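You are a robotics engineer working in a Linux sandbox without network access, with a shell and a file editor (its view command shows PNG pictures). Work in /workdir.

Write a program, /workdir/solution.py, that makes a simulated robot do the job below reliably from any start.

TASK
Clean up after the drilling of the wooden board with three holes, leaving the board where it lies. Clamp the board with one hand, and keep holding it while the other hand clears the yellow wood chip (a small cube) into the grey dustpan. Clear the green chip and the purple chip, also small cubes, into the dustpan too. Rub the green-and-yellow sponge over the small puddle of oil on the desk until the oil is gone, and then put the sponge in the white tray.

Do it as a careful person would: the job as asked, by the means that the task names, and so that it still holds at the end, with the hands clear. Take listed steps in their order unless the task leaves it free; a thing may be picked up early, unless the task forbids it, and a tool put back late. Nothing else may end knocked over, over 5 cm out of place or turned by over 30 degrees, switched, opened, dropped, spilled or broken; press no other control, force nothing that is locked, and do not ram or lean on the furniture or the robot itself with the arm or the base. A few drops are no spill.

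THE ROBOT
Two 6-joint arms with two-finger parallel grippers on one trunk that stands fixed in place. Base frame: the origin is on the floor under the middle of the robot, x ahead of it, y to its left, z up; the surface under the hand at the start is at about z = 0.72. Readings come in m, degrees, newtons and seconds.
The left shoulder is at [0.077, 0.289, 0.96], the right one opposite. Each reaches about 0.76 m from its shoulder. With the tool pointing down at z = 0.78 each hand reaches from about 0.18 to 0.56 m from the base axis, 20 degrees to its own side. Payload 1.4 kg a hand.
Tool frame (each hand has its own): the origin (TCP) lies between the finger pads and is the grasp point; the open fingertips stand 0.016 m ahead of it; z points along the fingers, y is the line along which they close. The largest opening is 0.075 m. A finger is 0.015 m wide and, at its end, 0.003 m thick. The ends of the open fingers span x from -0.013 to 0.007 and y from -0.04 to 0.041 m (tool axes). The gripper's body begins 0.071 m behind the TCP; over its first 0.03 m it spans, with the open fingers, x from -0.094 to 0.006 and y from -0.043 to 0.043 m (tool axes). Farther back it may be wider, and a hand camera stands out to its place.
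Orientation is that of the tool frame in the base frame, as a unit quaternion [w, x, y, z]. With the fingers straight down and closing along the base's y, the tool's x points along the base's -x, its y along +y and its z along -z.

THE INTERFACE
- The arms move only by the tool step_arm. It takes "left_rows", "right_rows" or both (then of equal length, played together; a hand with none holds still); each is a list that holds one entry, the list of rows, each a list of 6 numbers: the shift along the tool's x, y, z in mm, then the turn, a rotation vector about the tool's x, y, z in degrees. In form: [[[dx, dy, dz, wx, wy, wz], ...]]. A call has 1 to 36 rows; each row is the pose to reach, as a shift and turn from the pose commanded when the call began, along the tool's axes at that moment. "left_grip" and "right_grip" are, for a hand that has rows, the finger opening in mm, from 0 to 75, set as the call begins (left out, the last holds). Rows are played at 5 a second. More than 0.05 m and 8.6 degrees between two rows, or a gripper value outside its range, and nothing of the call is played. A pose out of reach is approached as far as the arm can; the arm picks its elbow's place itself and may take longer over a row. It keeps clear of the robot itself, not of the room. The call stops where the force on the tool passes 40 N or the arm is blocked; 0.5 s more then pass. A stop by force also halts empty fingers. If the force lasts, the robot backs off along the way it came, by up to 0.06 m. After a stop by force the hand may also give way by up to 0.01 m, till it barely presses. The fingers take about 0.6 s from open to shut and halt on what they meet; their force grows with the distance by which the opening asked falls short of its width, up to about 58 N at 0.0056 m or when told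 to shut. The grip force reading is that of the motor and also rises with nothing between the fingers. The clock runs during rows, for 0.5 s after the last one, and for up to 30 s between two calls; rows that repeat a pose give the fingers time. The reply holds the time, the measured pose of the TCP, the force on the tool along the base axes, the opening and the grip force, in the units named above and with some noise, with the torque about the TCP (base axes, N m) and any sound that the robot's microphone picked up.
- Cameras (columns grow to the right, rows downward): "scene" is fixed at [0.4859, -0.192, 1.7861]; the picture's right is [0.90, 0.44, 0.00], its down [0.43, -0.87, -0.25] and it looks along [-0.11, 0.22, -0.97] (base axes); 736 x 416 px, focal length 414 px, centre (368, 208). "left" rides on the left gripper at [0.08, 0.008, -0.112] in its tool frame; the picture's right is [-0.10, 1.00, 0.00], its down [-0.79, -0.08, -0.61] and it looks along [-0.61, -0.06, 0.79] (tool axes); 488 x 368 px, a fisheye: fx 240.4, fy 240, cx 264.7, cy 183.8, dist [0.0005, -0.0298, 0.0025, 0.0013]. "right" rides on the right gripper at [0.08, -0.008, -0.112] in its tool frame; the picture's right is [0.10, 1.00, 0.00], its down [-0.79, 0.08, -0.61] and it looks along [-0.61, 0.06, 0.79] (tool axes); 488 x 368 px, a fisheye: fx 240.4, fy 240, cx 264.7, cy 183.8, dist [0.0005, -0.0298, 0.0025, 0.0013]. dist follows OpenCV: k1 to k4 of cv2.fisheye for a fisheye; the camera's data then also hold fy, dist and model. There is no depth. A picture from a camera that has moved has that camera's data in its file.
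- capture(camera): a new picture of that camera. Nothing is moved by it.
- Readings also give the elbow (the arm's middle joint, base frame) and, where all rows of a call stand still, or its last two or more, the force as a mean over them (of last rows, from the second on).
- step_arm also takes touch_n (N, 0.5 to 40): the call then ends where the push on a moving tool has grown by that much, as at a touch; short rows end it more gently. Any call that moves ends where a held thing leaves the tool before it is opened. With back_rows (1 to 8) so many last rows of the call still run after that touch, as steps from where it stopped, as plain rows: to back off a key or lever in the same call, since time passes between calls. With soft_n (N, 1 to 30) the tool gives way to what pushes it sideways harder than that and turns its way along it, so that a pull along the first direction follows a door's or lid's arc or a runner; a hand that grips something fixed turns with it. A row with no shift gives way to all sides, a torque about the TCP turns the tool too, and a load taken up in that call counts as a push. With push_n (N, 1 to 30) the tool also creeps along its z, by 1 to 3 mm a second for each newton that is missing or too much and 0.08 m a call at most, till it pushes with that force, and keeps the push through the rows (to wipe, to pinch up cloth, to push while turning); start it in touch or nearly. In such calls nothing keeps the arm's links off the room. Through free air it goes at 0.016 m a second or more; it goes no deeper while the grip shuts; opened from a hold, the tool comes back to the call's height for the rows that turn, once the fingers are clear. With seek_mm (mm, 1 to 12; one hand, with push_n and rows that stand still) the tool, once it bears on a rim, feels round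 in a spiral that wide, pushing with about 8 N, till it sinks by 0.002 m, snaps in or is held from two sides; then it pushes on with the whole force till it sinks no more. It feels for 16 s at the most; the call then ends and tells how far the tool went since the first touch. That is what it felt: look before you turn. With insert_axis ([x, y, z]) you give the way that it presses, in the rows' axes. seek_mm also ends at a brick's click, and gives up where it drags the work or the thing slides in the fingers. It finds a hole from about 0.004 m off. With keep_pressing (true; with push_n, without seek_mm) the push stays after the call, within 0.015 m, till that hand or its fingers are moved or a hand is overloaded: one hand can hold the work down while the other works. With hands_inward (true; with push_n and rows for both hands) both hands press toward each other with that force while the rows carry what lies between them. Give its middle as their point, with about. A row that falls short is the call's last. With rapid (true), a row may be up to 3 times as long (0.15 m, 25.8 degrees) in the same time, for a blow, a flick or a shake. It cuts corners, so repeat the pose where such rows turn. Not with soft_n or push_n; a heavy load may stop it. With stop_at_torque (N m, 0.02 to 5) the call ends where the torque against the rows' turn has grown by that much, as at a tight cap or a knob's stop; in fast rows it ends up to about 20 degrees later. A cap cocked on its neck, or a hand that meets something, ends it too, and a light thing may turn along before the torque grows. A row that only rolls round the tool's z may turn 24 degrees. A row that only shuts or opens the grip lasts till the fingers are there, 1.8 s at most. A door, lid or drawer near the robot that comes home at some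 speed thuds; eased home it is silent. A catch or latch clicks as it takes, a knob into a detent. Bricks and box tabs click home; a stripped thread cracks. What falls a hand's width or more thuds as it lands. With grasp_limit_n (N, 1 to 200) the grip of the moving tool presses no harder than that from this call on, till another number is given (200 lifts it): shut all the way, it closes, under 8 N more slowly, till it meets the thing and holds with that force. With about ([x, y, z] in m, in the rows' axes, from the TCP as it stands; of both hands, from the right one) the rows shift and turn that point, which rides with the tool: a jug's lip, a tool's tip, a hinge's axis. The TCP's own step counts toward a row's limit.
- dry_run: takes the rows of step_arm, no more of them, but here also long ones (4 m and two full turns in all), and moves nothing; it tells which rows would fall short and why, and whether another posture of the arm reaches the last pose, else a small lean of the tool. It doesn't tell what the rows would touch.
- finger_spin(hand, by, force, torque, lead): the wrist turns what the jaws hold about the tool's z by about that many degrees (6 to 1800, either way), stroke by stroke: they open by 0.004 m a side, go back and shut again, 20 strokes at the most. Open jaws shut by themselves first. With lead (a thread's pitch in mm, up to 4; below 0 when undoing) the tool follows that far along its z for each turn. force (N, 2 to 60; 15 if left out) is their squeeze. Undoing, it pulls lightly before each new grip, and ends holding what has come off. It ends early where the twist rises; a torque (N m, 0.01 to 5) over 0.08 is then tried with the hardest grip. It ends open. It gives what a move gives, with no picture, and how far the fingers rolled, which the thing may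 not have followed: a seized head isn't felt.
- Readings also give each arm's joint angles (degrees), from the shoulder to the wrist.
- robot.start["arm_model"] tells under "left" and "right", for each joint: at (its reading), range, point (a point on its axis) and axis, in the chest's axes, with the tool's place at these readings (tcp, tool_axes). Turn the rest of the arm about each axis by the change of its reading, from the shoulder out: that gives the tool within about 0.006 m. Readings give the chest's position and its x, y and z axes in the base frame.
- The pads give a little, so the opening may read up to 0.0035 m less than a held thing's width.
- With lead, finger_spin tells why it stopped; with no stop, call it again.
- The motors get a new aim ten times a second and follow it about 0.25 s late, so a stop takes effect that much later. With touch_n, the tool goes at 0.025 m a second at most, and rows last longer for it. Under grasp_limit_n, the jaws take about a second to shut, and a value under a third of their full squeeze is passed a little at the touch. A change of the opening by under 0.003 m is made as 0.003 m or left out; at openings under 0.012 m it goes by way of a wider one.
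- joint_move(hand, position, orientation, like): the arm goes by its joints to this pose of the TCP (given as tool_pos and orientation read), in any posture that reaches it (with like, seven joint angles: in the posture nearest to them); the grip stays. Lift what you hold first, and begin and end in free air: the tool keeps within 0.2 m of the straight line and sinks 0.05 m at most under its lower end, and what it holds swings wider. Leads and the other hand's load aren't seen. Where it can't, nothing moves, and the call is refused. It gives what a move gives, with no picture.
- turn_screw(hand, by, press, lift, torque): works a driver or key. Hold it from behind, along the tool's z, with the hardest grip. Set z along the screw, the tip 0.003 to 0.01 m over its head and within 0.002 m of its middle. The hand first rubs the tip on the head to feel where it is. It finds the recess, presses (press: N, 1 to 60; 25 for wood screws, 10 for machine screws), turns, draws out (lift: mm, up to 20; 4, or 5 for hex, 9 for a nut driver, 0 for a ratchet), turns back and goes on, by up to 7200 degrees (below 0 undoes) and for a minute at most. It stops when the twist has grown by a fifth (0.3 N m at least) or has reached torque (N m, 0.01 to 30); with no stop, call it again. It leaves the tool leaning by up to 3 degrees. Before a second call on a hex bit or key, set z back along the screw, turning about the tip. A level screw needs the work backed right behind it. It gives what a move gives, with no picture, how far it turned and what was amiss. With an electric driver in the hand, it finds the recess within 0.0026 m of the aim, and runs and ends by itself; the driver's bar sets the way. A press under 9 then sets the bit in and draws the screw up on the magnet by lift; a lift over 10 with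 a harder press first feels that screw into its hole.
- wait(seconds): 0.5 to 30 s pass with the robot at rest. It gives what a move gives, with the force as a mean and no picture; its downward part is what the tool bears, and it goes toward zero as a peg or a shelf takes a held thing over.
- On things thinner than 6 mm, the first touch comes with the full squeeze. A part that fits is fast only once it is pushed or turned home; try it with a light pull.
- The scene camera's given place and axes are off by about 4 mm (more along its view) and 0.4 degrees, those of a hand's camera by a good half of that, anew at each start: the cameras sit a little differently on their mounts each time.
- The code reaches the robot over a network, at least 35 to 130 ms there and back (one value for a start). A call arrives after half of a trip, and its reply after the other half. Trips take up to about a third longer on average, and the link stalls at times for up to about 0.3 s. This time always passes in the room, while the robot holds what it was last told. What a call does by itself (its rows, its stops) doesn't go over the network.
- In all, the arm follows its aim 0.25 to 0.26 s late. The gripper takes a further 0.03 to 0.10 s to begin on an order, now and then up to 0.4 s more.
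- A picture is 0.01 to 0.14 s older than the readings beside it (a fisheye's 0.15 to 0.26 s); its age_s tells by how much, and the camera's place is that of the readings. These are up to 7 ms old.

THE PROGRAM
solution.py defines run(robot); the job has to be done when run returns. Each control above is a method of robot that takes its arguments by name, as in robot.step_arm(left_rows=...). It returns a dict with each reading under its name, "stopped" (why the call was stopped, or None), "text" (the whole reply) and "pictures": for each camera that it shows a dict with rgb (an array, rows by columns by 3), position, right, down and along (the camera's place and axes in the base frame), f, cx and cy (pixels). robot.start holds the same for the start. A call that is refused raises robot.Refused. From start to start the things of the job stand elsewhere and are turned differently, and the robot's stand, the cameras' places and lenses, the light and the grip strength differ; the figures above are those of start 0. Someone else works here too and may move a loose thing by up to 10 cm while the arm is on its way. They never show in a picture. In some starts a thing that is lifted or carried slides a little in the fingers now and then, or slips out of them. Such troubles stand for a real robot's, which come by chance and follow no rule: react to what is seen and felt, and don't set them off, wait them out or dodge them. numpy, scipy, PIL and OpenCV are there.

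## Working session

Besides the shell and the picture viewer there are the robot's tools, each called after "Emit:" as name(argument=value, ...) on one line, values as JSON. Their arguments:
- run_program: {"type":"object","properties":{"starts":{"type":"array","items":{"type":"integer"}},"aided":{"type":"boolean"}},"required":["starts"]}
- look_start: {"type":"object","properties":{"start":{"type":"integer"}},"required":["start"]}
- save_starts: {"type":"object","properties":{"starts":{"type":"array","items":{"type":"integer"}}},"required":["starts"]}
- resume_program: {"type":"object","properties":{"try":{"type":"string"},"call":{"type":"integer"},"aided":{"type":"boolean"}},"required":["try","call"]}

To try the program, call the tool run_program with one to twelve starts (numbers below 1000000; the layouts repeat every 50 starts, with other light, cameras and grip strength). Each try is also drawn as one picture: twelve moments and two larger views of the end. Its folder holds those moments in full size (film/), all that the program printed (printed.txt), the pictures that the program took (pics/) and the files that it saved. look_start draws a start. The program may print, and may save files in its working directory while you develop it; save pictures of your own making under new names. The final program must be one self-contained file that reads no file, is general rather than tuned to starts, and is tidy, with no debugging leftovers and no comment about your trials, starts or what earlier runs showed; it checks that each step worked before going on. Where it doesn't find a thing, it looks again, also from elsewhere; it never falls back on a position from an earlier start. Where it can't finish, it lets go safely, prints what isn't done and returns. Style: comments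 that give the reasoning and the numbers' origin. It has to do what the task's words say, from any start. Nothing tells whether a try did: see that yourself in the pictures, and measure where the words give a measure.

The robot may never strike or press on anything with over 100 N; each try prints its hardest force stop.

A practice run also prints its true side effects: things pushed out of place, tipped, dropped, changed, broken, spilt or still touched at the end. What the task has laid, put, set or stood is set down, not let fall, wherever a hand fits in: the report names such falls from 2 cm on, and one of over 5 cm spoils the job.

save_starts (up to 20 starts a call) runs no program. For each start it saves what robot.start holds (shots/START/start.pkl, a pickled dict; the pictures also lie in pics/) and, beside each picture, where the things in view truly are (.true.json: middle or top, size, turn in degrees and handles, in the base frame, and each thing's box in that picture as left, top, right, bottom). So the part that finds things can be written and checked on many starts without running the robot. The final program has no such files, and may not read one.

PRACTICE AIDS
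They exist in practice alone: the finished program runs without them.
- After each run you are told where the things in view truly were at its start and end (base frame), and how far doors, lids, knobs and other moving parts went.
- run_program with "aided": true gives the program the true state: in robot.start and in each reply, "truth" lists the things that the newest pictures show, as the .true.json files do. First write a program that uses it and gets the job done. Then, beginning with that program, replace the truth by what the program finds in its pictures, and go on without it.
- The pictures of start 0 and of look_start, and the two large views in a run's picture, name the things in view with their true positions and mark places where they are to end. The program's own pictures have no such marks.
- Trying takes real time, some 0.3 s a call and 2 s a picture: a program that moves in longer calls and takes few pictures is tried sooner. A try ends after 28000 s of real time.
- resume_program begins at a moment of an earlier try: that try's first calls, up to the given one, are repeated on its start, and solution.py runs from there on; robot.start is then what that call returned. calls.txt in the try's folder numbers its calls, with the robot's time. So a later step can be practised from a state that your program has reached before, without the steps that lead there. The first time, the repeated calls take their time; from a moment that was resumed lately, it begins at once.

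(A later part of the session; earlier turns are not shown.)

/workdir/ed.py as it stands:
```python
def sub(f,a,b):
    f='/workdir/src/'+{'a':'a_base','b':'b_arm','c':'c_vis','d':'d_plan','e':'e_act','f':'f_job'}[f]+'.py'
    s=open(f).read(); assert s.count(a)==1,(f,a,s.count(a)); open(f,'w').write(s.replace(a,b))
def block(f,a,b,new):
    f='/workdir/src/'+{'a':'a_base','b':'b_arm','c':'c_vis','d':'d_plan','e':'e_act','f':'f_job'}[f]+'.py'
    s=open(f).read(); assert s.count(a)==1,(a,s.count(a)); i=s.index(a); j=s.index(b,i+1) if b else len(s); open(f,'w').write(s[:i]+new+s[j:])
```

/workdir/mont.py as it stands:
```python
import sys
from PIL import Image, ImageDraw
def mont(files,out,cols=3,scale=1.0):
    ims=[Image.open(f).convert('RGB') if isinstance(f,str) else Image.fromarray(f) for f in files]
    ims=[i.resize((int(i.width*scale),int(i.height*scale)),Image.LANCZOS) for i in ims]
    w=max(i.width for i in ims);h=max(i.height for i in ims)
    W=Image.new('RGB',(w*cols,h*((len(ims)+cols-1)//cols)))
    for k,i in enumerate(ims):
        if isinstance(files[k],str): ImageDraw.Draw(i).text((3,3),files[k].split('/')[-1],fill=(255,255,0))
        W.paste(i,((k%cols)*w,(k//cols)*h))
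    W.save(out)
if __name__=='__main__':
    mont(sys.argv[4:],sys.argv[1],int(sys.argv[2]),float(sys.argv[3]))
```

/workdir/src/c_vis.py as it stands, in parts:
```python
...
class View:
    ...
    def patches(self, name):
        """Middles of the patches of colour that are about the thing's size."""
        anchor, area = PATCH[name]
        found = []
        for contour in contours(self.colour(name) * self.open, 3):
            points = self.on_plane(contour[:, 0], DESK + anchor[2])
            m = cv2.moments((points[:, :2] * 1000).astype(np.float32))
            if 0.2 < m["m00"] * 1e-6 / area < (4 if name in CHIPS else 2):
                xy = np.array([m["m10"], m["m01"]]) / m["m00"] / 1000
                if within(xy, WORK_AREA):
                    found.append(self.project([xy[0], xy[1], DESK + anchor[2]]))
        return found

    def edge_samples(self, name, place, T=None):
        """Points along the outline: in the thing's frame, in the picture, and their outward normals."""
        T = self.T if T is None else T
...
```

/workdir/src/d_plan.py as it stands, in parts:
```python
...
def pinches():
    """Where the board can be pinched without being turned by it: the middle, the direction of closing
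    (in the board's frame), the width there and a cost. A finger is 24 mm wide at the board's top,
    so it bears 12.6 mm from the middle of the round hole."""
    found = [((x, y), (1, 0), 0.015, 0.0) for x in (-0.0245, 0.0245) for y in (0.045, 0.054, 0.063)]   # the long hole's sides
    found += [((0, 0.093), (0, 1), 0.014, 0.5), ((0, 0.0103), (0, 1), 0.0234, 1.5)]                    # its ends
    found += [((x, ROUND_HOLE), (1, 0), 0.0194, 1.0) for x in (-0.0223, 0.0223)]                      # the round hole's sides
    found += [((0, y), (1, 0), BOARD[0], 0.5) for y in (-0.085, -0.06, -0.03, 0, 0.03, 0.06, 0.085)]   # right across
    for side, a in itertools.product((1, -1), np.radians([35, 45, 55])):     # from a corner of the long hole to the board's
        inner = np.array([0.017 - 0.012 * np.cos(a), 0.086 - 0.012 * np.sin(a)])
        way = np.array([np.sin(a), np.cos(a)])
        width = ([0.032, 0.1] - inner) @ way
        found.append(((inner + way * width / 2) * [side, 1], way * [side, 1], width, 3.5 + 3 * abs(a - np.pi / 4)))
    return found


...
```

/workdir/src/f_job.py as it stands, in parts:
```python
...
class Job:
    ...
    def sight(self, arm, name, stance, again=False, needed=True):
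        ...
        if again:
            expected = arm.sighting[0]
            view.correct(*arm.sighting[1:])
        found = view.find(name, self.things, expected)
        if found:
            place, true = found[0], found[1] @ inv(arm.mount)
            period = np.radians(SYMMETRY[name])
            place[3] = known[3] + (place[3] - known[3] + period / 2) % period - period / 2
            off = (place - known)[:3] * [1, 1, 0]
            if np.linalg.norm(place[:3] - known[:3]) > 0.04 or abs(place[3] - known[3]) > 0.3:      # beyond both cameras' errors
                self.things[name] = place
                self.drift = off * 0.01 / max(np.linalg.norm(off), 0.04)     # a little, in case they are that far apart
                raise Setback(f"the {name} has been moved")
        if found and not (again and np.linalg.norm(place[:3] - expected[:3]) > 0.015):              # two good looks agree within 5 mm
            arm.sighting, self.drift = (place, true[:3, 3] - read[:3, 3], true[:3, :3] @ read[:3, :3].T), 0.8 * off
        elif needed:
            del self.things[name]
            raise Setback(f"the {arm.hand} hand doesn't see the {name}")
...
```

Emit:
run_program(starts=[302,315,309,320,322,328,331,337,349,319,333,336])

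```text
start 302: the program ran to its end; ended at 263 s after 142 calls; force stops 0; side effects: none; picture: runs/029_start302/film.png
truly, at the start (base frame, m): fitting board middle [0.499, -0.118, 0.733], turned -28.0 degrees; yellow block middle [0.466, -0.18, 0.761], turned 17.0 degrees; dustpan top [0.611, 0.159, 0.725], turned 0.0 degrees; green block middle [0.303, -0.041, 0.735], turned -114.0 degrees; purple block middle [0.606, -0.088, 0.735], turned 68.0 degrees; sponge middle [0.57, -0.378, 0.736]; tray top [0.334, -0.315, 0.724], turned 91.0 degrees; sorting tray middle [0.334, -0.315, 0.736], turned 91.0 degrees; dustpan middle [0.573, 0.158, 0.752], turned 0.0 degrees
truly, at the end (base frame, m): fitting board middle [0.499, -0.118, 0.733], turned -28.0 degrees; yellow block middle [0.619, 0.159, 0.739], turned 60.0 degrees; dustpan top [0.611, 0.159, 0.725], turned 0.0 degrees; green block middle [0.596, 0.227, 0.739], turned -1.0 degrees; purple block middle [0.6, 0.113, 0.739], turned -164.0 degrees; sponge middle [0.335, -0.307, 0.74]; tray top [0.334, -0.315, 0.724], turned 91.0 degrees; USB cable middle [0.311, 0.61, 0.722]; sorting tray middle [0.334, -0.315, 0.736], turned 91.0 degrees; USB cable connector middle [0.316, 0.62, 0.723], turned 0.0 degrees; ream of paper middle [0.62, 0.52, 0.746], turned 170.0 degrees
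truly, parts that move: top black filing cabinet drawer slides from 0 (shut) to 415 (open) mm: 0 at the start, 0 to 0 on the way, 0 at the end; pedestal top drawer slides from 0 (shut) to 400 (open) mm: 0 at the start, 0 to 0 on the way, 0 at the end
The job is done.

start 315: the program ran to its end; ended at 197 s after 116 calls; force stops 0; side effects: none; picture: runs/029_start315/film.png
truly, at the start (base frame, m): fitting board middle [0.449, -0.043, 0.733], turned -176.0 degrees; yellow block middle [0.444, 0.027, 0.761], turned -131.0 degrees; dustpan top [0.379, 0.223, 0.725], turned 175.0 degrees; green block middle [0.332, 0.031, 0.735], turned 94.0 degrees; purple block middle [0.553, -0.016, 0.735], turned 8.0 degrees; sponge middle [0.513, -0.224, 0.736]; tray top [0.311, -0.234, 0.724], turned 86.0 degrees; dustpan middle [0.417, 0.22, 0.752], turned 175.0 degrees; sorting tray middle [0.311, -0.234, 0.736], turned 86.0 degrees
truly, at the end (base frame, m): fitting board middle [0.447, -0.043, 0.733], turned -176.0 degrees; yellow block middle [0.39, 0.222, 0.739], turned -92.0 degrees; dustpan top [0.379, 0.223, 0.725], turned 175.0 degrees; green block middle [0.392, 0.281, 0.739], turned 165.0 degrees; purple block middle [0.374, 0.153, 0.739], turned 0.0 degrees; sponge middle [0.309, -0.226, 0.74]; tray top [0.311, -0.234, 0.724], turned 86.0 degrees; sorting tray middle [0.311, -0.234, 0.736], turned 86.0 degrees; dustpan middle [0.417, 0.22, 0.752], turned 175.0 degrees; ream of paper middle [0.57, 0.57, 0.746], turned 170.0 degrees
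The job is done.

start 309: the program ran to its end; ended at 200 s after 114 calls; force stops 0; side effects: none; picture: runs/029_start309/film.png
truly, at the start (base frame, m): fitting board middle [0.471, -0.027, 0.733], turned -175.0 degrees; yellow block middle [0.464, 0.042, 0.761], turned -130.0 degrees; dustpan top [0.444, 0.229, 0.725], turned -175.0 degrees; green block middle [0.359, 0.028, 0.735], turned -122.0 degrees; purple block middle [0.608, -0.009, 0.735], turned 25.0 degrees; sponge middle [0.558, -0.206, 0.736]; tray top [0.282, -0.241, 0.724], turned 41.0 degrees; sorting tray middle [0.282, -0.241, 0.736], turned 41.0 degrees; dustpan middle [0.482, 0.232, 0.752], turned -175.0 degrees; eraser middle [0.7, -0.05, 0.726], turned 180.0 degrees
truly, at the end (base frame, m): fitting board middle [0.47, -0.027, 0.733], turned -175.0 degrees; yellow block middle [0.449, 0.234, 0.739], turned -105.0 degrees; dustpan top [0.445, 0.229, 0.725], turned -175.0 degrees; green block middle [0.437, 0.187, 0.739], turned -105.0 degrees; purple block middle [0.443, 0.293, 0.739], turned 165.0 degrees; sponge middle [0.278, -0.244, 0.74]; tray top [0.282, -0.241, 0.724], turned 41.0 degrees; USB cable middle [0.261, 0.66, 0.722]; USB cable connector middle [0.266, 0.67, 0.723], turned 0.0 degrees; sorting tray middle [0.282, -0.241, 0.736], turned 41.0 degrees; dustpan middle [0.483, 0.232, 0.752], turned -175.0 degrees; ream of paper middle [0.57, 0.57, 0.746], turned 170.0 degrees
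truly, parts that move: top black filing cabinet drawer slides from 0 (shut) to 415 (open) mm: 0 at the start, 0 to 0 on the way, 0 at the end
The job is done.

start 320: the program ran to its end; ended at 224 s after 129 calls; force stops 0; side effects: none; picture: runs/029_start320/film.png
truly, at the start (base frame, m): fitting board middle [0.502, -0.045, 0.733], turned -55.0 degrees; yellow block middle [0.445, -0.085, 0.761], turned -10.0 degrees; dustpan top [0.448, 0.221, 0.725], turned -9.0 degrees; green block middle [0.22, -0.003, 0.735], turned 80.0 degrees; purple block middle [0.652, 0.013, 0.735], turned -176.0 degrees; sponge middle [0.437, -0.269, 0.736]; tray top [0.285, -0.275, 0.724], turned 130.0 degrees; sorting tray middle [0.285, -0.275, 0.736], turned 130.0 degrees; dustpan middle [0.411, 0.227, 0.752], turned -9.0 degrees
truly, at the end (base frame, m): fitting board middle [0.504, -0.049, 0.733], turned -54.0 degrees; yellow block middle [0.445, 0.224, 0.739], turned -32.0 degrees; dustpan top [0.451, 0.22, 0.725], turned -9.0 degrees; green block middle [0.429, 0.158, 0.739], turned 163.0 degrees; purple block middle [0.463, 0.291, 0.739], turned 89.0 degrees; sponge middle [0.283, -0.275, 0.74]; tray top [0.285, -0.275, 0.724], turned 130.0 degrees; sorting tray middle [0.285, -0.275, 0.736], turned 130.0 degrees; USB cable middle [0.261, 0.66, 0.722]; dustpan middle [0.414, 0.226, 0.752], turned -9.0 degrees; ream of paper middle [0.57, 0.57, 0.746], turned 170.0 degrees
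truly, parts that move: top black filing cabinet drawer slides from 0 (shut) to 415 (open) mm: 0 at the start, 0 to 0 on the way, 0 at the end
Setback: the yellow has been moved
The job is done.

start 322: the program ran to its end; ended at 378 s after 211 calls; force stops 0; side effects: none; picture: runs/029_start322/film.png
truly, at the start (base frame, m): fitting board middle [0.613, -0.123, 0.733], turned 103.0 degrees; yellow block middle [0.681, -0.108, 0.761], turned 148.0 degrees; dustpan top [0.596, 0.278, 0.725], turned -178.0 degrees; green block middle [0.452, -0.005, 0.735], turned -50.0 degrees; purple block middle [0.681, 0.11, 0.735], turned -56.0 degrees; sponge middle [0.668, -0.294, 0.736]; tray top [0.385, -0.29, 0.724], turned 54.0 degrees; sorting tray middle [0.385, -0.29, 0.736], turned 54.0 degrees; dustpan middle [0.634, 0.279, 0.752], turned -178.0 degrees
truly, at the end (base frame, m): fitting board middle [0.615, -0.126, 0.733], turned 102.0 degrees; yellow block middle [0.6, 0.276, 0.739], turned -164.0 degrees; dustpan top [0.596, 0.278, 0.725], turned -178.0 degrees; green block middle [0.594, 0.341, 0.739], turned 1.0 degrees; purple block middle [0.598, 0.212, 0.739], turned -134.0 degrees; sponge middle [0.389, -0.285, 0.74]; tray top [0.385, -0.29, 0.724], turned 54.0 degrees; sorting tray middle [0.385, -0.29, 0.736], turned 54.0 degrees
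truly, parts that move: top black filing cabinet drawer slides from 0 (shut) to 415 (open) mm: 0 at the start, 0 to 0 on the way, 0 at the end
Setback: the left hand doesn't get to the yellow
Setback: the yellow has been moved
The job is done.

start 328: the program ran to its end; ended at 205 s after 113 calls; force stops 0; side effects: none; picture: runs/029_start328/film.png
truly, at the start (base frame, m): fitting board middle [0.474, -0.056, 0.733], turned -12.0 degrees; yellow block middle [0.459, -0.125, 0.761], turned 33.0 degrees; dustpan top [0.574, 0.212, 0.725], turned 179.0 degrees; green block middle [0.27, -0.011, 0.735], turned 127.0 degrees; purple block middle [0.631, -0.056, 0.735], turned 32.0 degrees; sponge middle [0.53, -0.239, 0.736]; tray top [0.313, -0.243, 0.724], turned 74.0 degrees; sorting tray middle [0.313, -0.243, 0.736], turned 74.0 degrees; USB cable middle [0.311, 0.66, 0.722]; USB cable connector middle [0.316, 0.67, 0.723], turned 0.0 degrees; USB cable connector middle [0.257, 0.718, 0.723], turned 180.0 degrees; ream of paper middle [0.62, 0.57, 0.746], turned 170.0 degrees; dustpan middle [0.612, 0.211, 0.752], turned 179.0 degrees
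truly, at the end (base frame, m): fitting board middle [0.474, -0.056, 0.733], turned -12.0 degrees; yellow block middle [0.565, 0.215, 0.739], turned 40.0 degrees; dustpan top [0.574, 0.212, 0.725], turned 179.0 degrees; green block middle [0.573, 0.271, 0.739], turned -31.0 degrees; purple block middle [0.56, 0.15, 0.739], turned 50.0 degrees; sponge middle [0.321, -0.238, 0.74]; tray top [0.313, -0.243, 0.724], turned 74.0 degrees; sorting tray middle [0.313, -0.243, 0.736], turned 74.0 degrees; ream of paper middle [0.62, 0.57, 0.746], turned 170.0 degrees
truly, parts that move: top black filing cabinet drawer slides from 0 (shut) to 415 (open) mm: 0 at the start, 0 to 0 on the way, 0 at the end
The job is done.

start 331: the program ran to its end; ended at 625 s after 258 calls; force stops 0; side effects: fit board was pushed out of place; picture: runs/029_start331/film.png
truly, at the start (base frame, m): fitting board middle [0.583, -0.143, 0.733], turned -79.0 degrees; yellow block middle [0.514, -0.157, 0.761], turned -34.0 degrees; dustpan top [0.547, 0.227, 0.725], turned -165.0 degrees; green block middle [0.346, -0.003, 0.735], turned -7.0 degrees; purple block middle [0.599, -0.035, 0.735], turned 79.0 degrees; sponge middle [0.548, -0.273, 0.736]; tray top [0.393, -0.274, 0.724], turned -103.0 degrees; sorting tray middle [0.393, -0.274, 0.736], turned -103.0 degrees; dustpan middle [0.584, 0.237, 0.752], turned -165.0 degrees
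truly, at the end (base frame, m): fitting board middle [0.594, -0.188, 0.733], turned -45.0 degrees; yellow block middle [0.542, -0.236, 0.758], turned 4.0 degrees; dustpan top [0.547, 0.227, 0.725], turned -165.0 degrees; green block middle [0.554, 0.224, 0.739], turned 165.0 degrees; purple block middle [0.559, 0.167, 0.739], turned 15.0 degrees; sponge middle [0.394, -0.265, 0.74]; tray top [0.393, -0.274, 0.724], turned -103.0 degrees; USB cable middle [0.361, 0.66, 0.722]; USB cable connector middle [0.366, 0.669, 0.723], turned 0.0 degrees; sorting tray middle [0.393, -0.274, 0.736], turned -103.0 degrees; USB cable connector middle [0.307, 0.718, 0.723], turned 180.0 degrees; dustpan middle [0.584, 0.237, 0.752], turned -165.0 degrees
truly, parts that move: top black filing cabinet drawer slides from 0 (shut) to 415 (open) mm: 0 at the start, 0 to 0 on the way, 0 at the end
Setback: the right hand has missed the board
Setback: the left hand doesn't see the yellow
Setback: the left hand doesn't see the yellow
Setback: the left hand doesn't see the yellow
Setback: the left hand doesn't see the yellow
Setback: the right hand doesn't see the yellow
Setback: the yellow has been moved
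Setback: the yellow has been moved
Setback: the left hand doesn't see the yellow
Setback: the left hand doesn't see the yellow
Setback: the left hand doesn't see the yellow
Setback: the left hand doesn't see the yellow
Setback: the left hand doesn't see the yellow
Setback: the yellow has been moved
Setback: the yellow has been moved
Setback: the right hand doesn't see the yellow
Not done: the yellow chip isn't in the dustpan.

start 337: the program ran to its end; ended at 204 s after 112 calls; force stops 0; side effects: none; picture: runs/029_start337/film.png
truly, at the start (base frame, m): fitting board middle [0.582, -0.113, 0.733], turned 96.0 degrees; yellow block middle [0.652, -0.106, 0.761], turned 141.0 degrees; dustpan top [0.604, 0.237, 0.725], turned -178.0 degrees; green block middle [0.299, 0.015, 0.735], turned 63.0 degrees; purple block middle [0.575, -0.018, 0.735], turned -17.0 degrees; sponge middle [0.598, -0.235, 0.736]; tray top [0.305, -0.28, 0.724], turned 99.0 degrees; sorting tray middle [0.305, -0.28, 0.736], turned 99.0 degrees
truly, at the end (base frame, m): fitting board middle [0.582, -0.113, 0.733], turned 95.0 degrees; yellow block middle [0.598, 0.239, 0.739], turned 179.0 degrees; dustpan top [0.604, 0.237, 0.725], turned -178.0 degrees; green block middle [0.598, 0.303, 0.739], turned -179.0 degrees; purple block middle [0.605, 0.173, 0.739], turned -43.0 degrees; sponge middle [0.306, -0.282, 0.74]; tray top [0.305, -0.28, 0.724], turned 99.0 degrees; sorting tray middle [0.305, -0.28, 0.736], turned 99.0 degrees; ream of paper middle [0.62, 0.57, 0.746], turned 170.0 degrees
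truly, parts that move: top black filing cabinet drawer slides from 0 (shut) to 415 (open) mm: 0 at the start, 0 to 0 on the way, 0 at the end
The job is done.

start 349: the program ran to its end; ended at 278 s after 151 calls; force stops 0; side effects: none; picture: runs/029_start349/film.png
truly, at the start (base frame, m): fitting board middle [0.538, -0.162, 0.733], turned 97.0 degrees; yellow block middle [0.607, -0.153, 0.761], turned 142.0 degrees; dustpan top [0.598, 0.148, 0.725], turned -6.0 degrees; green block middle [0.313, 0.081, 0.735], turned -106.0 degrees; purple block middle [0.648, -0.081, 0.735], turned 96.0 degrees; sponge middle [0.544, -0.378, 0.736]; tray top [0.326, -0.293, 0.724], turned 93.0 degrees; sorting tray middle [0.326, -0.293, 0.736], turned 93.0 degrees; dustpan middle [0.561, 0.152, 0.752], turned -6.0 degrees
truly, at the end (base frame, m): fitting board middle [0.539, -0.163, 0.733], turned 98.0 degrees; yellow block middle [0.598, 0.145, 0.739], turned -148.0 degrees; dustpan top [0.598, 0.148, 0.725], turned -6.0 degrees; green block middle [0.584, 0.218, 0.739], turned 0.0 degrees; purple block middle [0.558, 0.107, 0.738], turned -89.0 degrees; sponge middle [0.326, -0.296, 0.74]; tray top [0.326, -0.293, 0.724], turned 93.0 degrees; sorting tray middle [0.326, -0.293, 0.736], turned 93.0 degrees; ream of paper middle [0.62, 0.52, 0.746], turned 170.0 degrees
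truly, parts that move: top black filing cabinet drawer slides from 0 (shut) to 415 (open) mm: 0 at the start, 0 to 0 on the way, 0 at the end; pedestal top drawer slides from 0 (shut) to 400 (open) mm: 0 at the start, 0 to 0 on the way, 0 at the end
Setback: the yellow has been moved
The job is done.

start 319: the program ran to its end; ended at 253 s after 143 calls; force stops 0; side effects: none; picture: runs/029_start319/film.png
truly, at the start (base frame, m): fitting board middle [0.559, -0.026, 0.733], turned -174.0 degrees; yellow block middle [0.552, 0.043, 0.761], turned -129.0 degrees; dustpan top [0.677, 0.269, 0.725], turned 167.0 degrees; green block middle [0.372, 0.037, 0.735], turned 16.0 degrees; purple block middle [0.645, -0.058, 0.735], turned 130.0 degrees; sponge middle [0.528, -0.198, 0.736]; tray top [0.391, -0.274, 0.724], turned 93.0 degrees; sorting tray middle [0.391, -0.274, 0.736], turned 93.0 degrees
truly, at the end (base frame, m): fitting board middle [0.559, -0.023, 0.733], turned -174.0 degrees; yellow block middle [0.685, 0.266, 0.739], turned -75.0 degrees; dustpan top [0.677, 0.269, 0.725], turned 167.0 degrees; green block middle [0.659, 0.207, 0.739], turned -14.0 degrees; purple block middle [0.654, 0.32, 0.739], turned 179.0 degrees; sponge middle [0.391, -0.268, 0.74]; tray top [0.391, -0.274, 0.724], turned 93.0 degrees; USB cable middle [0.361, 0.66, 0.722]; USB cable connector middle [0.366, 0.669, 0.723], turned 0.0 degrees; sorting tray middle [0.391, -0.274, 0.736], turned 93.0 degrees; USB cable connector middle [0.307, 0.718, 0.723], turned 180.0 degrees
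truly, parts that move: pedestal top drawer slides from 0 (shut) to 400 (open) mm: 0 at the start, 0 to 0 on the way, 0 at the end; top black filing cabinet drawer slides from 0 (shut) to 415 (open) mm: 0 at the start, 0 to 0 on the way, 0 at the end
The job is done.

start 333: the program ran to its end; ended at 205 s after 119 calls; force stops 0; side effects: none; picture: runs/029_start333/film.png
truly, at the start (base frame, m): fitting board middle [0.59, -0.022, 0.733], turned -108.0 degrees; yellow block middle [0.523, -0.001, 0.761], turned -63.0 degrees; dustpan top [0.632, 0.324, 0.725], turned 180.0 degrees; green block middle [0.34, 0.034, 0.735], turned 71.0 degrees; purple block middle [0.714, 0.146, 0.735], turned 25.0 degrees; sponge middle [0.594, -0.212, 0.736]; tray top [0.38, -0.261, 0.724], turned 16.0 degrees; sorting tray middle [0.38, -0.261, 0.736], turned 16.0 degrees; dustpan middle [0.67, 0.323, 0.752], turned 180.0 degrees
truly, at the end (base frame, m): fitting board middle [0.583, -0.03, 0.733], turned -103.0 degrees; yellow block middle [0.631, 0.323, 0.739], turned 14.0 degrees; dustpan top [0.633, 0.324, 0.725], turned 179.0 degrees; green block middle [0.632, 0.257, 0.739], turned 88.0 degrees; purple block middle [0.632, 0.395, 0.739], turned -1.0 degrees; sponge middle [0.38, -0.265, 0.74]; tray top [0.38, -0.261, 0.724], turned 16.0 degrees; sorting tray middle [0.38, -0.261, 0.736], turned 16.0 degrees; USB cable middle [0.361, 0.71, 0.722]
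truly, parts that move: top black filing cabinet drawer slides from 0 (shut) to 415 (open) mm: 0 at the start, 0 to 0 on the way, 0 at the end
The job is done.

start 336: the program ran to its end; ended at 219 s after 125 calls; force stops 0; side effects: none; picture: runs/029_start336/film.png
truly, at the start (base frame, m): fitting board middle [0.513, -0.011, 0.733], turned -91.0 degrees; yellow block middle [0.443, -0.01, 0.761], turned -46.0 degrees; dustpan top [0.624, 0.22, 0.725], turned -177.0 degrees; green block middle [0.42, 0.086, 0.735], turned 141.0 degrees; purple block middle [0.647, -0.006, 0.735], turned -34.0 degrees; sponge middle [0.614, -0.168, 0.736]; tray top [0.329, -0.291, 0.724], turned 173.0 degrees; sorting tray middle [0.329, -0.291, 0.736], turned 173.0 degrees; dustpan middle [0.662, 0.222, 0.752], turned -177.0 degrees
truly, at the end (base frame, m): fitting board middle [0.512, -0.016, 0.733], turned -89.0 degrees; yellow block middle [0.639, 0.218, 0.739], turned 15.0 degrees; dustpan top [0.624, 0.22, 0.725], turned -177.0 degrees; green block middle [0.617, 0.282, 0.739], turned -165.0 degrees; purple block middle [0.634, 0.152, 0.739], turned -1.0 degrees; sponge middle [0.334, -0.299, 0.74]; tray top [0.329, -0.291, 0.724], turned 173.0 degrees; sorting tray middle [0.329, -0.291, 0.736], turned 173.0 degrees; ream of paper middle [0.62, 0.57, 0.746], turned 170.0 degrees
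truly, parts that move: top black filing cabinet drawer slides from 0 (shut) to 415 (open) mm: 0 at the start, 0 to 0 on the way, 0 at the end
The job is done.
```

```bash
cd /workdir && sed -n 1,62p runs/029_start331/log.txt | cut -c1-215; ls runs/029_start331/pics/*.png | head -16 | xargs -n1 basename | tr '\n' ' '
```

```text
  [1] 4.6 l n19 at [0.272 0.47  0.98 ] e [ 1.7  0.5 -0.3] 0.4 F [3. 2. 0.] o 74.9 g 0.1  
  [2] 7.5 r n10 at [ 0.268 -0.47   0.979] e [-2.   0.5 -1.2] 0.5 F [-1.  2. -2.] o 74.9 g 0.2  
  [3] capture scene
survey boa(0.584 -0.142 0.720 281) pan(0.550 0.227 0.720 195) tra(0.396 -0.272 0.720 77) spo(0.551 -0.272 0.720 118) yel(0.517 -0.155 0.746 57) gre(0.349 -0.002 0.720 83) pur(0.602 -0.034 0.720 79) unseen set() oil 
plan left yellow 7.9 0.5s pick 1.3 [ 0.508 -0.147  0.765] h-41 l55 c0 partner 5.6 [ 0.666 -0.155  0.751] h+46 l40 c0 gap 50
  [5] 15.3 r n25 at [ 0.667 -0.154  0.804] e [0.9 0.6 3.1] 0.1 F [-9. -1.  1.] o 52.8 g 0.0  
  [6] capture right
sight board [-3.8 -7.4  0. ] 2.8 dz 1.0 tilt [0.4 0.8] share 1.00
  [7] 16.6 r n1 at [ 0.66  -0.158  0.795] e [-2.7  0.3 -4.8] 0.5 F [ 9.  2. -2.] o 52.8 g 0.1  
  [8] 17.6 r n1 at [ 0.663 -0.159  0.798] e [-0.1 -1.  -2.5] 0.1 F [-2.  0. -2.] o 52.8 g 0.1  
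  [9] 18.9 r n2 at [ 0.668 -0.156  0.787] e [ 5.3  1.5 12.2] 1.2 F [-1.  1.  2.] o 52.8 g 0.0  
  [10] 20.1 r n2 at [ 0.661 -0.158  0.771] e [-1.6 -0.5 -3.7] 0.3 F [1. 1. 1.] o 52.8 g 0.1  
  [11] 21.1 r n1 at [ 0.662 -0.158  0.774] e [-0.7  0.4 -1.5] 0.3 F [-7. -1.  1.] o 52.8 g 0.0  
  [12] capture right
sight board [ 0.7 -2.   0. ] -0.2 dz -0.7 tilt [0.1 0.1] share 0.99
  [13] 22.6 r n2 at [ 0.664 -0.16   0.75 ] e [ 0.9 -0.3 -0.2] 0.1 F [-10.  -1.   2.] o 52.8 g 0.0  
arrived board
  [14] 26.4 r n1 at [ 0.665 -0.16   0.75 ]  F [10.  1.  0.] o 14.7 g 16.5 ['grasp_limit_n'] 
## Setback: the right hand has missed the board
  [16] 28.6 r n1 at [ 0.664 -0.161  0.748]  F [2. 0. 1.] o 52.8 g 0.2 ['grasp_limit_n'] 
  [17] 30.4 r n5 at [ 0.665 -0.16   0.806] e [1.8 0.3 5.3] 1.1 F [ 6.  0. -1.] o 52.8 g 0.0  
  [19] 36.9 r n25 at [ 0.271 -0.469  0.983] e [1.3 1.4 3.2] 0.4 F [ 4. -3.  2.] o 52.8 g 0.0  
  [20] capture scene
survey boa(0.595 -0.196 0.720 316) pan(0.547 0.219 0.720 195) tra(0.394 -0.279 0.720 77) spo(0.587 -0.314 0.720 125) yel(0.541 -0.244 0.746 66) gre(0.347 -0.009 0.720 82) pur(0.599 -0.041 0.720 79) unseen set() oil 
plan left yellow 14.5 0.2s pick 9.2 [ 0.525 -0.23   0.768] h-39 l65 c0 partner 0.1 [ 0.638 -0.187  0.752] h+46 l35 c0 gap 21
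plan left yellow 12.5 0.3s pick 5.2 [ 0.528 -0.234  0.767] h-39 l60 c0 partner 2.6 [ 0.55  -0.282  0.768] h+41 l28 c24 gap 22
  [21] 43.3 r n23 at [ 0.637 -0.188  0.799] e [-1.2 -1.4 -2.9] 0.4 F [-14.  -2.   0.] o 35.7 g 0.1  
  [22] capture right
sight board [0.4 1.9 0. ] 2.5 dz 0.9 tilt [-0.2  0.8] share 1.00
  [23] 44.5 r n1 at [ 0.639 -0.184  0.802] e [ 1.3 -0.4  0.9] 0.2 F [ 2. -1. -1.] o 35.7 g 0.0  
  [24] 46.0 r n3 at [ 0.637 -0.184  0.776] e [-0.8 -0.8  0.2] 0.2 F [-2. -1.  2.] o 35.7 g 0.0  
  [25] capture right
sight board [-0.7  0.4  0. ] 0.0 dz 0.1 tilt [-0.  0.] share 0.95
  [26] 47.6 r n3 at [ 0.637 -0.184  0.751] e [-0.3 -0.8  0.1] 0.5 F [-3. -0.  2.] o 35.7 g 0.0  
arrived board
  [27] 50.3 r n1 at [ 0.637 -0.183  0.747]  F [9. 1. 0.] o 15.0 g 15.9 ['grasp_limit_n'] 
plan left yellow 15.5 0.1s pick 9.1 [ 0.524 -0.229  0.768] h-39 l65 c0 partner 0.0 [ 0.637 -0.183  0.747] h+48 l36 c-0 gap 19
  [29] 60.3 l n41 at [ 0.48  -0.192  0.787] e [-1.8  2.2 -6.2] 0.9 F [-3.  4.  2.] o 59.8 g 0.0  
  [30] capture left
sight yellow NONE 0.4474624587808336
## Setback: the left hand doesn't see the yellow
  [33] 71.6 l n41 at [0.273 0.472 0.976] e [ 3.1  1.5 -3.9] 0.6 F [5. 1. 1.] o 59.8 g 0.1  
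  [34] capture scene
survey boa(0.595 -0.194 0.720 316) pan(0.547 0.221 0.720 195) tra(0.393 -0.278 0.720 77) spo(0.594 -0.322 0.720 124) gre(0.346 -0.007 0.720 82) pur(0.599 -0.039 0.720 78) unseen {'yellow', 'board', 'tray'} oil [ 0.4
  [35] capture scene
survey boa(0.595 -0.194 0.720 316) pan(0.547 0.221 0.720 195) tra(0.393 -0.278 0.720 77) spo(0.594 -0.322 0.720 123) gre(0.346 -0.007 0.720 82) pur(0.599 -0.039 0.720 78) unseen {'yellow', 'board', 'tray'} oil [ 0.4
  [36] 76.4 l n18 at [0.301 0.1   0.882] e [ 1.3 -0.5  1.9] 0.1 F [-1.  0.  0.] o 59.8 g 0.1  
  [37] capture left
  [38] 81.0 l n18 at [0.268 0.469 0.979] e [-2.  -1.2 -1.3] 0.4 F [ 0. -0. -1.] o 59.8 g 0.0  
plan left yellow inf 0.0s None None
plan left yellow 19.9 0.5s pick 9.2 [ 0.548 -0.226  0.769] h-63 l60 c10 partner 6.3 [ 0.548 -0.28   0.768] h+21 l28 c24 gap 24
plan right yellow inf 0.1s None None
plan right yellow inf 3.6s None None
  [39] 86.3 r n1 at [ 0.637 -0.182  0.746]  F [2. 1. 1.] o 36.0 g 0.0 ['grasp_limit_n'] 
  [40] 88.1 r n5 at [ 0.638 -0.183  0.802] e [0.7 0.3 1.7] 0.3 F [ 0. -1. -3.] o 36.0 g 0.0  
  [42] 94.4 r n24 at [ 0.269 -0.469  0.983] e [-0.6  1.1  3.2] 0.5 F [ 1.  0. -0.] o 36.0 g 0.1  
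  [43] 98.5 r n16 at [ 0.546 -0.282  0.816] e [-2.3 -2.1 -1.5] 0.6 F [-5. -1.  1.] o 0.0 g 40.9  
  [44] capture right
sight board [-5.4  7.4  0. ] 2.2 dz 1.2 tilt [-0.7  1. ] share 0.83
  [45] 99.7 r n1 at [ 0.547 -0.275  0.815] e [ 0.8 -0.7 -1.2] 0.4 F [ 4. -1. -1.] o 0.0 g 40.8  
  [46] 101.0 r n2 at [ 0.548 -0.274  0.794] e [2.3 0.6 2. ] 0.6 F [-1. -1.  2.] o 0.0 g 41.2  
  [47] capture right
000_left.png 000_right.png 000_scene.png 004_scene.png 008_right.png 015_right.png 025_scene.png 028_right.png 031_right.png 038_left.png 044_scene.png 045_scene.png 047_left.png 057_right.png 061_right.png 069_left.png 
```

```bash
cd /workdir && P=runs/029_start331/pics; python - <<'E'
from mont import mont
from PIL import Image
import numpy as np
P='runs/029_start331/pics/'
def crop(f): 
    return np.array(Image.open(P+f).convert('RGB').crop((250,100,494,284)).resize((488,368),Image.LANCZOS))
mont([crop('004_scene.png'),P+'015_right.png',crop('025_scene.png'),P+'028_right.png',P+'038_left.png',crop('044_scene.png')],'v/a.png',3,0.9)
E
```

```text
(no output)
```

View /workdir/v/a.png

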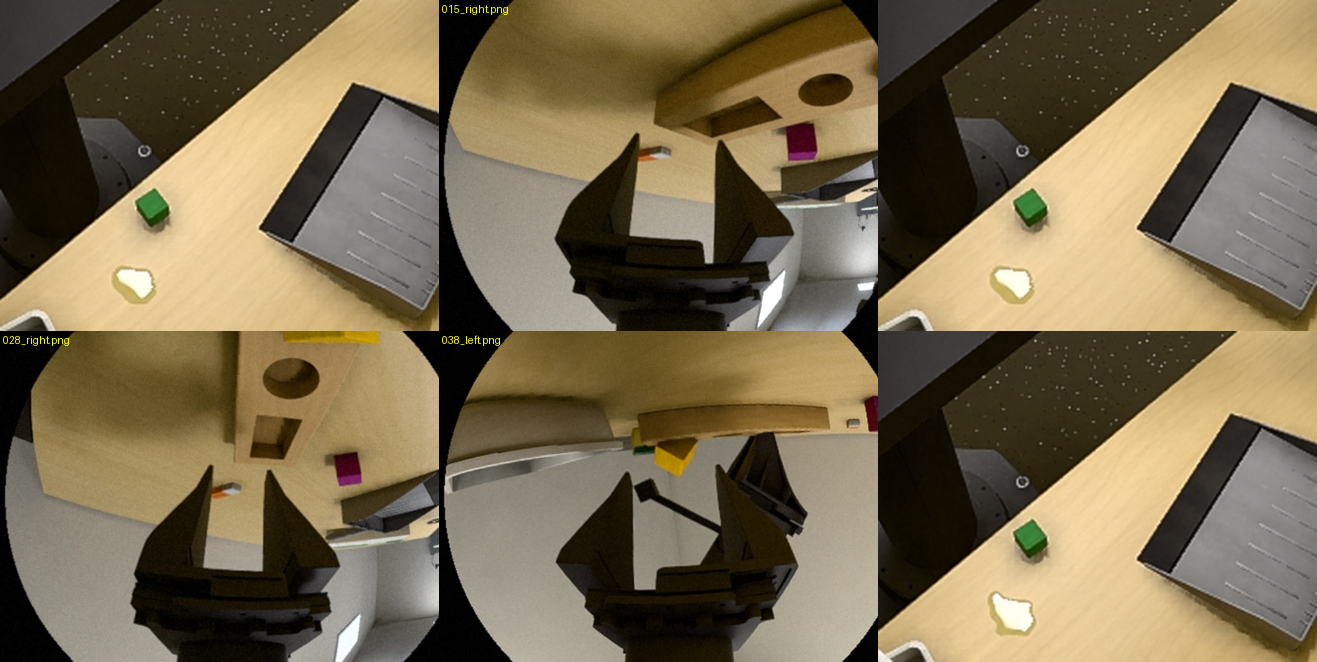

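```bash
cd /workdir && for s in 320 349 333; do echo == $s; sed -n 4,200p runs/029_start$s/log.txt | awk '/put left/{exit} {print}' | grep -v "capture" | grep -v "^  \[.* e \[" | cut -c1-200; done; echo == 322; grep -v "^  \[" runs/029_start322/log.txt | awk '/green 0/{exit} {print}' | cut -c1-200 | head -40
```

```text
== 320
survey boa(0.501 -0.055 0.720 305) pan(0.447 0.210 0.720 351) tra(0.284 -0.286 0.720 130) spo(0.436 -0.280 0.720 105) yel(0.443 -0.095 0.746 79) gre(0.218 -0.014 0.720 -8) pur(0.652 0.004 0.720 4) uns
plan left yellow 7.3 1.1s pick 1.3 [ 0.433 -0.091  0.765] h-19 l55 c0 partner 4.4 [ 0.583 -0.03   0.751] h+80 l45 c0 gap 42
sight board [-1.9 13.1  0. ] -1.9 dz -1.4 tilt [-0.6 -2.2] share 1.00
sight board [-0.6 -0.3  0. ] -0.1 dz 0.6 tilt [-0.1 -0.2] share 1.00
arrived board
  [13] 24.0 r n1 at [ 0.583 -0.019  0.752]  F [-7. -2.  0.] o 30.9 g 17.9 ['grasp_limit_n'] 
plan left yellow 3.5 0.1s pick 1.3 [ 0.43  -0.081  0.765] h-19 l55 c0 partner 0.0 [ 0.583 -0.019  0.752] h+78 l46 c2 gap 44
sight yellow [  2.8 -32.1   0. ] 3.8 dz -21.5 tilt [2.7 1.2] share 0.80
sight yellow [-5.3  2.1  0. ] -21.2 dz 0.9 tilt [ 1.3 -0.8] share 0.85
## Setback: the yellow has been moved
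  [21] 36.4 l n1 at [ 0.41  -0.102  0.803]  F [-3.  3.  2.] o 60.1 g 0.1 ['grasp_limit_n'] 
survey boa(0.498 -0.052 0.720 305) pan(0.445 0.213 0.720 351) tra(0.281 -0.284 0.720 130) spo(0.434 -0.277 0.720 105) yel(0.446 -0.102 0.746 84) gre(0.216 -0.011 0.720 -8) pur(0.650 0.007 0.720 4) uns
plan left yellow 5.5 0.9s pick 2.9 [ 0.438 -0.1    0.762] h-14 l60 c0 partner 0.0 [ 0.583 -0.03   0.751] h+80 l45 c0 gap 42
plan left yellow 5.5 0.2s pick 2.9 [ 0.438 -0.1    0.762] h-14 l60 c0 partner 0.0 [ 0.583 -0.019  0.752] h+78 l46 c2 gap 42
sight yellow [  1.4 -16.    0. ] 2.3 dz -21.4 tilt [2.9 0.5] share 0.87
sight yellow [0.7 3.5 0. ] 0.3 dz 1.3 tilt [ 1.8 -0.2] share 0.90
arrived yellow
  [34] 61.9 l n1 at [ 0.443 -0.117  0.785]  F [-0. -1.  2.] o 29.4 g 27.0 ['grasp_limit_n'] 
== 349
survey boa(0.535 -0.160 0.720 97) pan(0.597 0.148 0.720 354) tra(0.322 -0.290 0.720 92) spo(0.540 -0.375 0.720 47) yel(0.604 -0.151 0.746 51) gre(0.312 0.083 0.720 75) pur(0.645 -0.080 0.720 5) unseen
plan left yellow 4.9 1.0s pick 2.5 [ 0.596 -0.143  0.765] h-47 l55 c0 partner 0.9 [ 0.442 -0.172  0.751] h+7 l40 c0 gap 42
sight board [5.2 0.  0. ] -0.3 dz 1.7 tilt [-0.5  0.6] share 1.00
sight board [ 1.7 -2.2  0. ] -0.3 dz -0.1 tilt [-0.4  0. ] share 0.98
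arrived board
  [10] 20.2 r n1 at [ 0.448 -0.175  0.749]  F [-2.  0.  3.] o 64.1 g 16.4 ['grasp_limit_n'] 
plan left yellow 5.5 0.1s pick 2.4 [ 0.601 -0.144  0.764] h-47 l60 c0 partner 0.0 [ 0.448 -0.175  0.749] h+6 l41 c1 gap 38
sight yellow [ 2.3 -3.8  0. ] 2.8 dz 4.3 tilt [ 1.4 -2.9] share 1.00
sight yellow [-0.1  0.2  0. ] -21.5 dz -1.0 tilt [ 0.5 -1. ] share 0.92
## Setback: the yellow has been moved
  [19] 35.2 l n1 at [ 0.603 -0.149  0.784]  F [-7.  5.  1.] o 60.0 g 0.0 ['grasp_limit_n'] 
survey boa(0.542 -0.163 0.720 97) pan(0.603 0.146 0.720 354) tra(0.328 -0.292 0.720 92) spo(0.546 -0.378 0.720 47) yel(0.610 -0.155 0.746 45) gre(0.318 0.081 0.720 75) pur(0.651 -0.083 0.720 5) unseen
plan left yellow 6.2 0.6s pick 2.3 [ 0.602 -0.147  0.764] h-45 l60 c0 partner 0.0 [ 0.442 -0.172  0.751] h+7 l40 c0 gap 38
plan left yellow 6.2 0.1s pick 2.3 [ 0.602 -0.147  0.764] h-45 l60 c0 partner 0.0 [ 0.448 -0.175  0.749] h+6 l41 c1 gap 38
sight yellow [ 2.2 -1.7  0. ] 9.2 dz 4.5 tilt [ 1.4 -2.3] share 1.00
sight yellow [-1.1 -0.1  0. ] -5.8 dz -1.1 tilt [ 1.  -0.5] share 1.00
arrived yellow
  [34] 65.5 l n1 at [ 0.602 -0.149  0.761]  F [-6.  3.  2.] o 29.3 g 27.9 ['grasp_limit_n'] 
== 333
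survey boa(0.590 -0.021 0.720 252) pan(0.629 0.325 0.720 180) tra(0.381 -0.262 0.720 16) spo(0.595 -0.213 0.720 50) yel(0.523 -0.000 0.746 26) gre(0.339 0.033 0.720 71) pur(0.714 0.148 0.720 27) unsee
plan left yellow 5.3 0.4s pick 0.6 [0.519 0.009 0.767] h-64 l45 c0 partner 4.3 [ 0.66  -0.072  0.751] h+27 l45 c0 gap 56
sight board [3.3 1.4 0. ] -0.2 dz 5.9 tilt [ 2.2 -1.4] share 1.00
sight board [-1.6 -1.1  0. ] 0.1 dz 4.1 tilt [ 0.4 -0.4] share 1.00
arrived board
  [12] 24.1 r n1 at [ 0.664 -0.07   0.74 ]  F [-10.  -3.   3.] o 33.4 g 16.9 ['grasp_limit_n'] 
plan left yellow 1.6 0.1s pick 0.7 [0.52  0.009 0.768] h-64 l40 c0 partner 0.0 [ 0.664 -0.07   0.74 ] h+27 l43 c-1 gap 59
sight yellow [ -8.4 -20.    0. ] 1.3 dz -9.1 tilt [0.3 1.8] share 1.00
sight yellow [-0.7  0.9  0. ] -0.4 dz -2.0 tilt [-0.3  0.5] share 1.00
arrived yellow
  [21] 39.1 l n1 at [ 0.514 -0.012  0.782]  F [ 1. -0.  3.] o 29.3 g 31.8 ['grasp_limit_n'] 
== 322
survey boa(0.606 -0.117 0.720 102) pan(0.587 0.283 0.720 182) tra(0.377 -0.284 0.720 54) spo(0.660 -0.288 0.720 76) yel(0.673 -0.101 0.746 55) gre(0.444 0.000 0.720 38) pur(0.673 0.115 0.720 35) unsee
plan left yellow 9.9 0.4s pick 6.9 [ 0.658 -0.088  0.769] h-43 l60 c0 partner 1.3 [ 0.518 -0.147  0.751] h+102 l45 c0 gap 43
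plan left yellow 6.7 1.3s pick 5.6 [ 0.66  -0.092  0.767] h-35 l60 c0 partner 0.2 [ 0.519 -0.163  0.768] h-19 l28 c24 gap 67
sight board [12.6 -2.2  0. ] 1.5 dz 3.2 tilt [ 1.  -3.6] share 1.00
sight board [ 2.2 -2.8  0. ] 0.2 dz -1.5 tilt [-0.  -0.4] share 1.00
arrived board
plan left yellow 14.2 0.1s pick 9.7 [ 0.668 -0.093  0.768] h-35 l65 c0 partner 0.0 [ 0.534 -0.154  0.748] h+104 l45 c2 gap 29
sight yellow [ -3.6 -19.3   0. ] 2.6 dz -16.0 tilt [2.1 0.7] share 1.00
sight yellow [-2.   5.5  0. ] 5.5 dz 1.0 tilt [ 0.6 -0.2] share 0.98
## Setback: the left hand doesn't get to the yellow
survey boa(0.614 -0.132 0.720 102) pan(0.594 0.268 0.720 182) tra(0.385 -0.300 0.720 54) spo(0.668 -0.304 0.720 76) yel(0.681 -0.121 0.746 56) gre(0.451 -0.015 0.720 40) pur(0.680 0.100 0.720 36) unse
plan left yellow 23.4 0.2s pick 12.7 [ 0.666 -0.105  0.767] h-49 l65 c10 partner 6.9 [ 0.521 -0.153  0.751] h+12 l40 c0 gap 29
plan left yellow 18.5 0.8s pick 11.1 [ 0.664 -0.107  0.767] h-42 l65 c10 partner 6.2 [ 0.525 -0.177  0.768] h+99 l28 c-24 gap 64
sight board [2.  9.7 0. ] 0.1 dz 15.7 tilt [ 2.3 -3.5] share 1.00
sight board [ 0.5 -0.7  0. ] 0.4 dz -2.3 tilt [ 0.3 -0.5] share 0.96
arrived board
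plan left yellow 11.9 0.1s pick 10.3 [ 0.666 -0.1    0.767] h-42 l65 c10 partner 0.0 [ 0.52  -0.172  0.75 ] h+101 l25 c-17 gap 51
sight yellow [-6.5 -7.1  0. ] -0.8 dz -12.2 tilt [1.6 0.5] share 1.00
sight yellow [ 0.6 -1.3  0. ] -24.6 dz -3.8 tilt [ 0.4 -0.1] share 0.97
## Setback: the yellow has been moved
survey boa(0.614 -0.127 0.720 102) pan(0.595 0.273 0.720 182) tra(0.385 -0.295 0.720 54) spo(0.668 -0.298 0.720 76) yel(0.681 -0.116 0.746 49) gre(0.452 -0.009 0.720 39) pur(0.681 0.105 0.720 36) unse
plan left yellow 13.5 0.1s pick 10.5 [ 0.664 -0.104  0.768] h-33 l65 c0 partner 0.0 [ 0.525 -0.177  0.768] h+99 l28 c-24 gap 52
plan left yellow 13.5 0.2s pick 10.5 [ 0.664 -0.104  0.768] h-33 l65 c0 partner 0.0 [ 0.525 -0.177  0.768] h+99 l28 c-24 gap 52
plan left yellow 12.7 0.1s pick 10.5 [ 0.664 -0.104  0.768] h-33 l65 c0 partner 0.0 [ 0.521 -0.171  0.75 ] h+100 l25 c-17 gap 52
sight yellow [-3.5 -5.8  0. ] 3.0 dz -15.1 tilt [ 1.1 -0.5] share 1.00
sight yellow [ 2.5 -0.4  0. ] -1.7 dz 5.8 tilt [ 0.3 -0.6] share 0.99
arrived yellow
put left yellow
sight pan [1.6 2.9 0. ] 0.0 dz -4.6 tilt [1.8 1.9] share 0.69
sight yellow [15.3  2.5  0. ] 0.7 dz -7.4 tilt [1.9 0.2] share 1.00
survey boa(0.615 -0.125 0.720 102) pan(0.596 0.275 0.720 182) tra(0.387 -0.292 0.720 54) spo(0.670 -0.296 0.720 76) gre(0.453 -0.007 0.720 39) pur(0.682 0.108 0.720 36) yel(0.601 0.274 0.725 12) unsee
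```

```bash
cd /workdir && export OMP_NUM_THREADS=1 OPENBLAS_NUM_THREADS=1 && cat > e1.py <<'E'
from ed import *
block('d','''    for side, a in itertools.product((1, -1), np.radians([35, 45, 55])):''','''    return found


def low_view''','')
sub('f','''            off = (place - known)[:3] * [1, 1, 0]
''','''            if again and abs(place[3] - expected[3]) > 0.15:     # from low down, a cube looks alike when turned either way
                place[3] = min(place[3], expected[3], key=lambda yaw: abs(yaw - known[3]))
            off = (place - known)[:3] * [1, 1, 0]
''')
E
python e1.py && (python mock.py $(seq 0 24) > v/m1.txt & python mock.py $(seq 25 49) > v/m2.txt; wait); cat v/m1.txt v/m2.txt | sed 's/| l:gre.*\(ok\|Not\)/... \1/' | awk '/PRESS|yel [3-9]|yel [12][0-9]|inf|Setb/' | cut -c1-220
```

```text
2 l:yel 8.5 h+2 l60 s26 gap18 | route0.042! 1s | route0.042! 1s ... ok ['purple'] 9s
3 l:yel inf | l:yel 3.8 h-29 l50 s80 gap36 | PRESS ... ok ['purple'] 10s
4 l:yel 10.1 h-36 l55 s285 gap18 | l:yel 1.5 gap59 | PRESS ... ok  5s
6 l:yel 11.5 h-47 l60 c10 s63 gap20 | l:yel 3.8 h-54 l50 s29 gap36 | PRESS ... ok  7s
7 l:yel 8.6 h-23 l60 s165 gap29 ... ok  2s
12 l:yel 13.5 h-84 l60 s23 gap26 | l:yel 4.8 h-84 l60 s23 gap55 | PRESS ... ok ['purple'] 9s
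18 l:yel 10.1 h-27 l60 s188 gap30 | l:yel 2.1 gap60 | PRESS ... ok  5s
20 l:yel 8.4 h-2 l60 s132 gap18 | route0.042! 1s ... ok  5s
22 l:yel 13.4 h-40 l65 s10 gap41 | l:yel 10.6 h-32 l65 s11 gap63 ... ok ['sponge'] 3s
25 l:yel inf | l:yel 5.6 h-39 l55 s21 gap49 | PRESS ... ok ['purple', 'sponge'] 8s
27 l:yel inf | l:yel 2.4 gap46 | PRESS ... ok  4s
28 l:yel inf | l:yel 3.4 h-57 l50 s118 gap38 | PRESS ... ok  8s
30 l:yel inf | l:yel 3.4 h-43 l45 s42 gap37 | PRESS ... ok ['purple', 'sponge'] 10s
31 l:yel 10.2 h-79 l60 s56 gap20 | l:yel 3.1 h-34 l55 s71 gap46 | PRESS ... ok  5s
33 l:yel 8.2 h-55 l60 s166 gap32 ... ok  2s
35 l:yel inf | l:yel 3.3 h-42 l45 s72 gap37 | PRESS ... ok  10s
36 l:yel 7.6 h-38 l55 s226 gap30 ... ok  4s
37 l:yel 6.7 h-39 l60 s14 gap39 ... ok  2s
39 l:yel inf | l:yel 3.3 h-42 l45 s91 gap37 | PRESS ... ok  8s
40 l:yel 12.1 h-112 l30 c10 s33 gap28 | l:yel 3.5 h-37 l50 s131 gap37 | PRESS ... ok  7s
44 l:yel inf | l:yel 3.4 h-55 l40 s84 gap35 | PRESS ... ok  7s
45 l:yel 3.8 h+1 l55 s24 gap43 ... ok  3s
48 l:yel 7.7 h-52 l60 s164 gap22 ... ok  3s
49 l:yel 5.4 h-46 l60 s21 gap38 ... ok ['purple'] 4s
```

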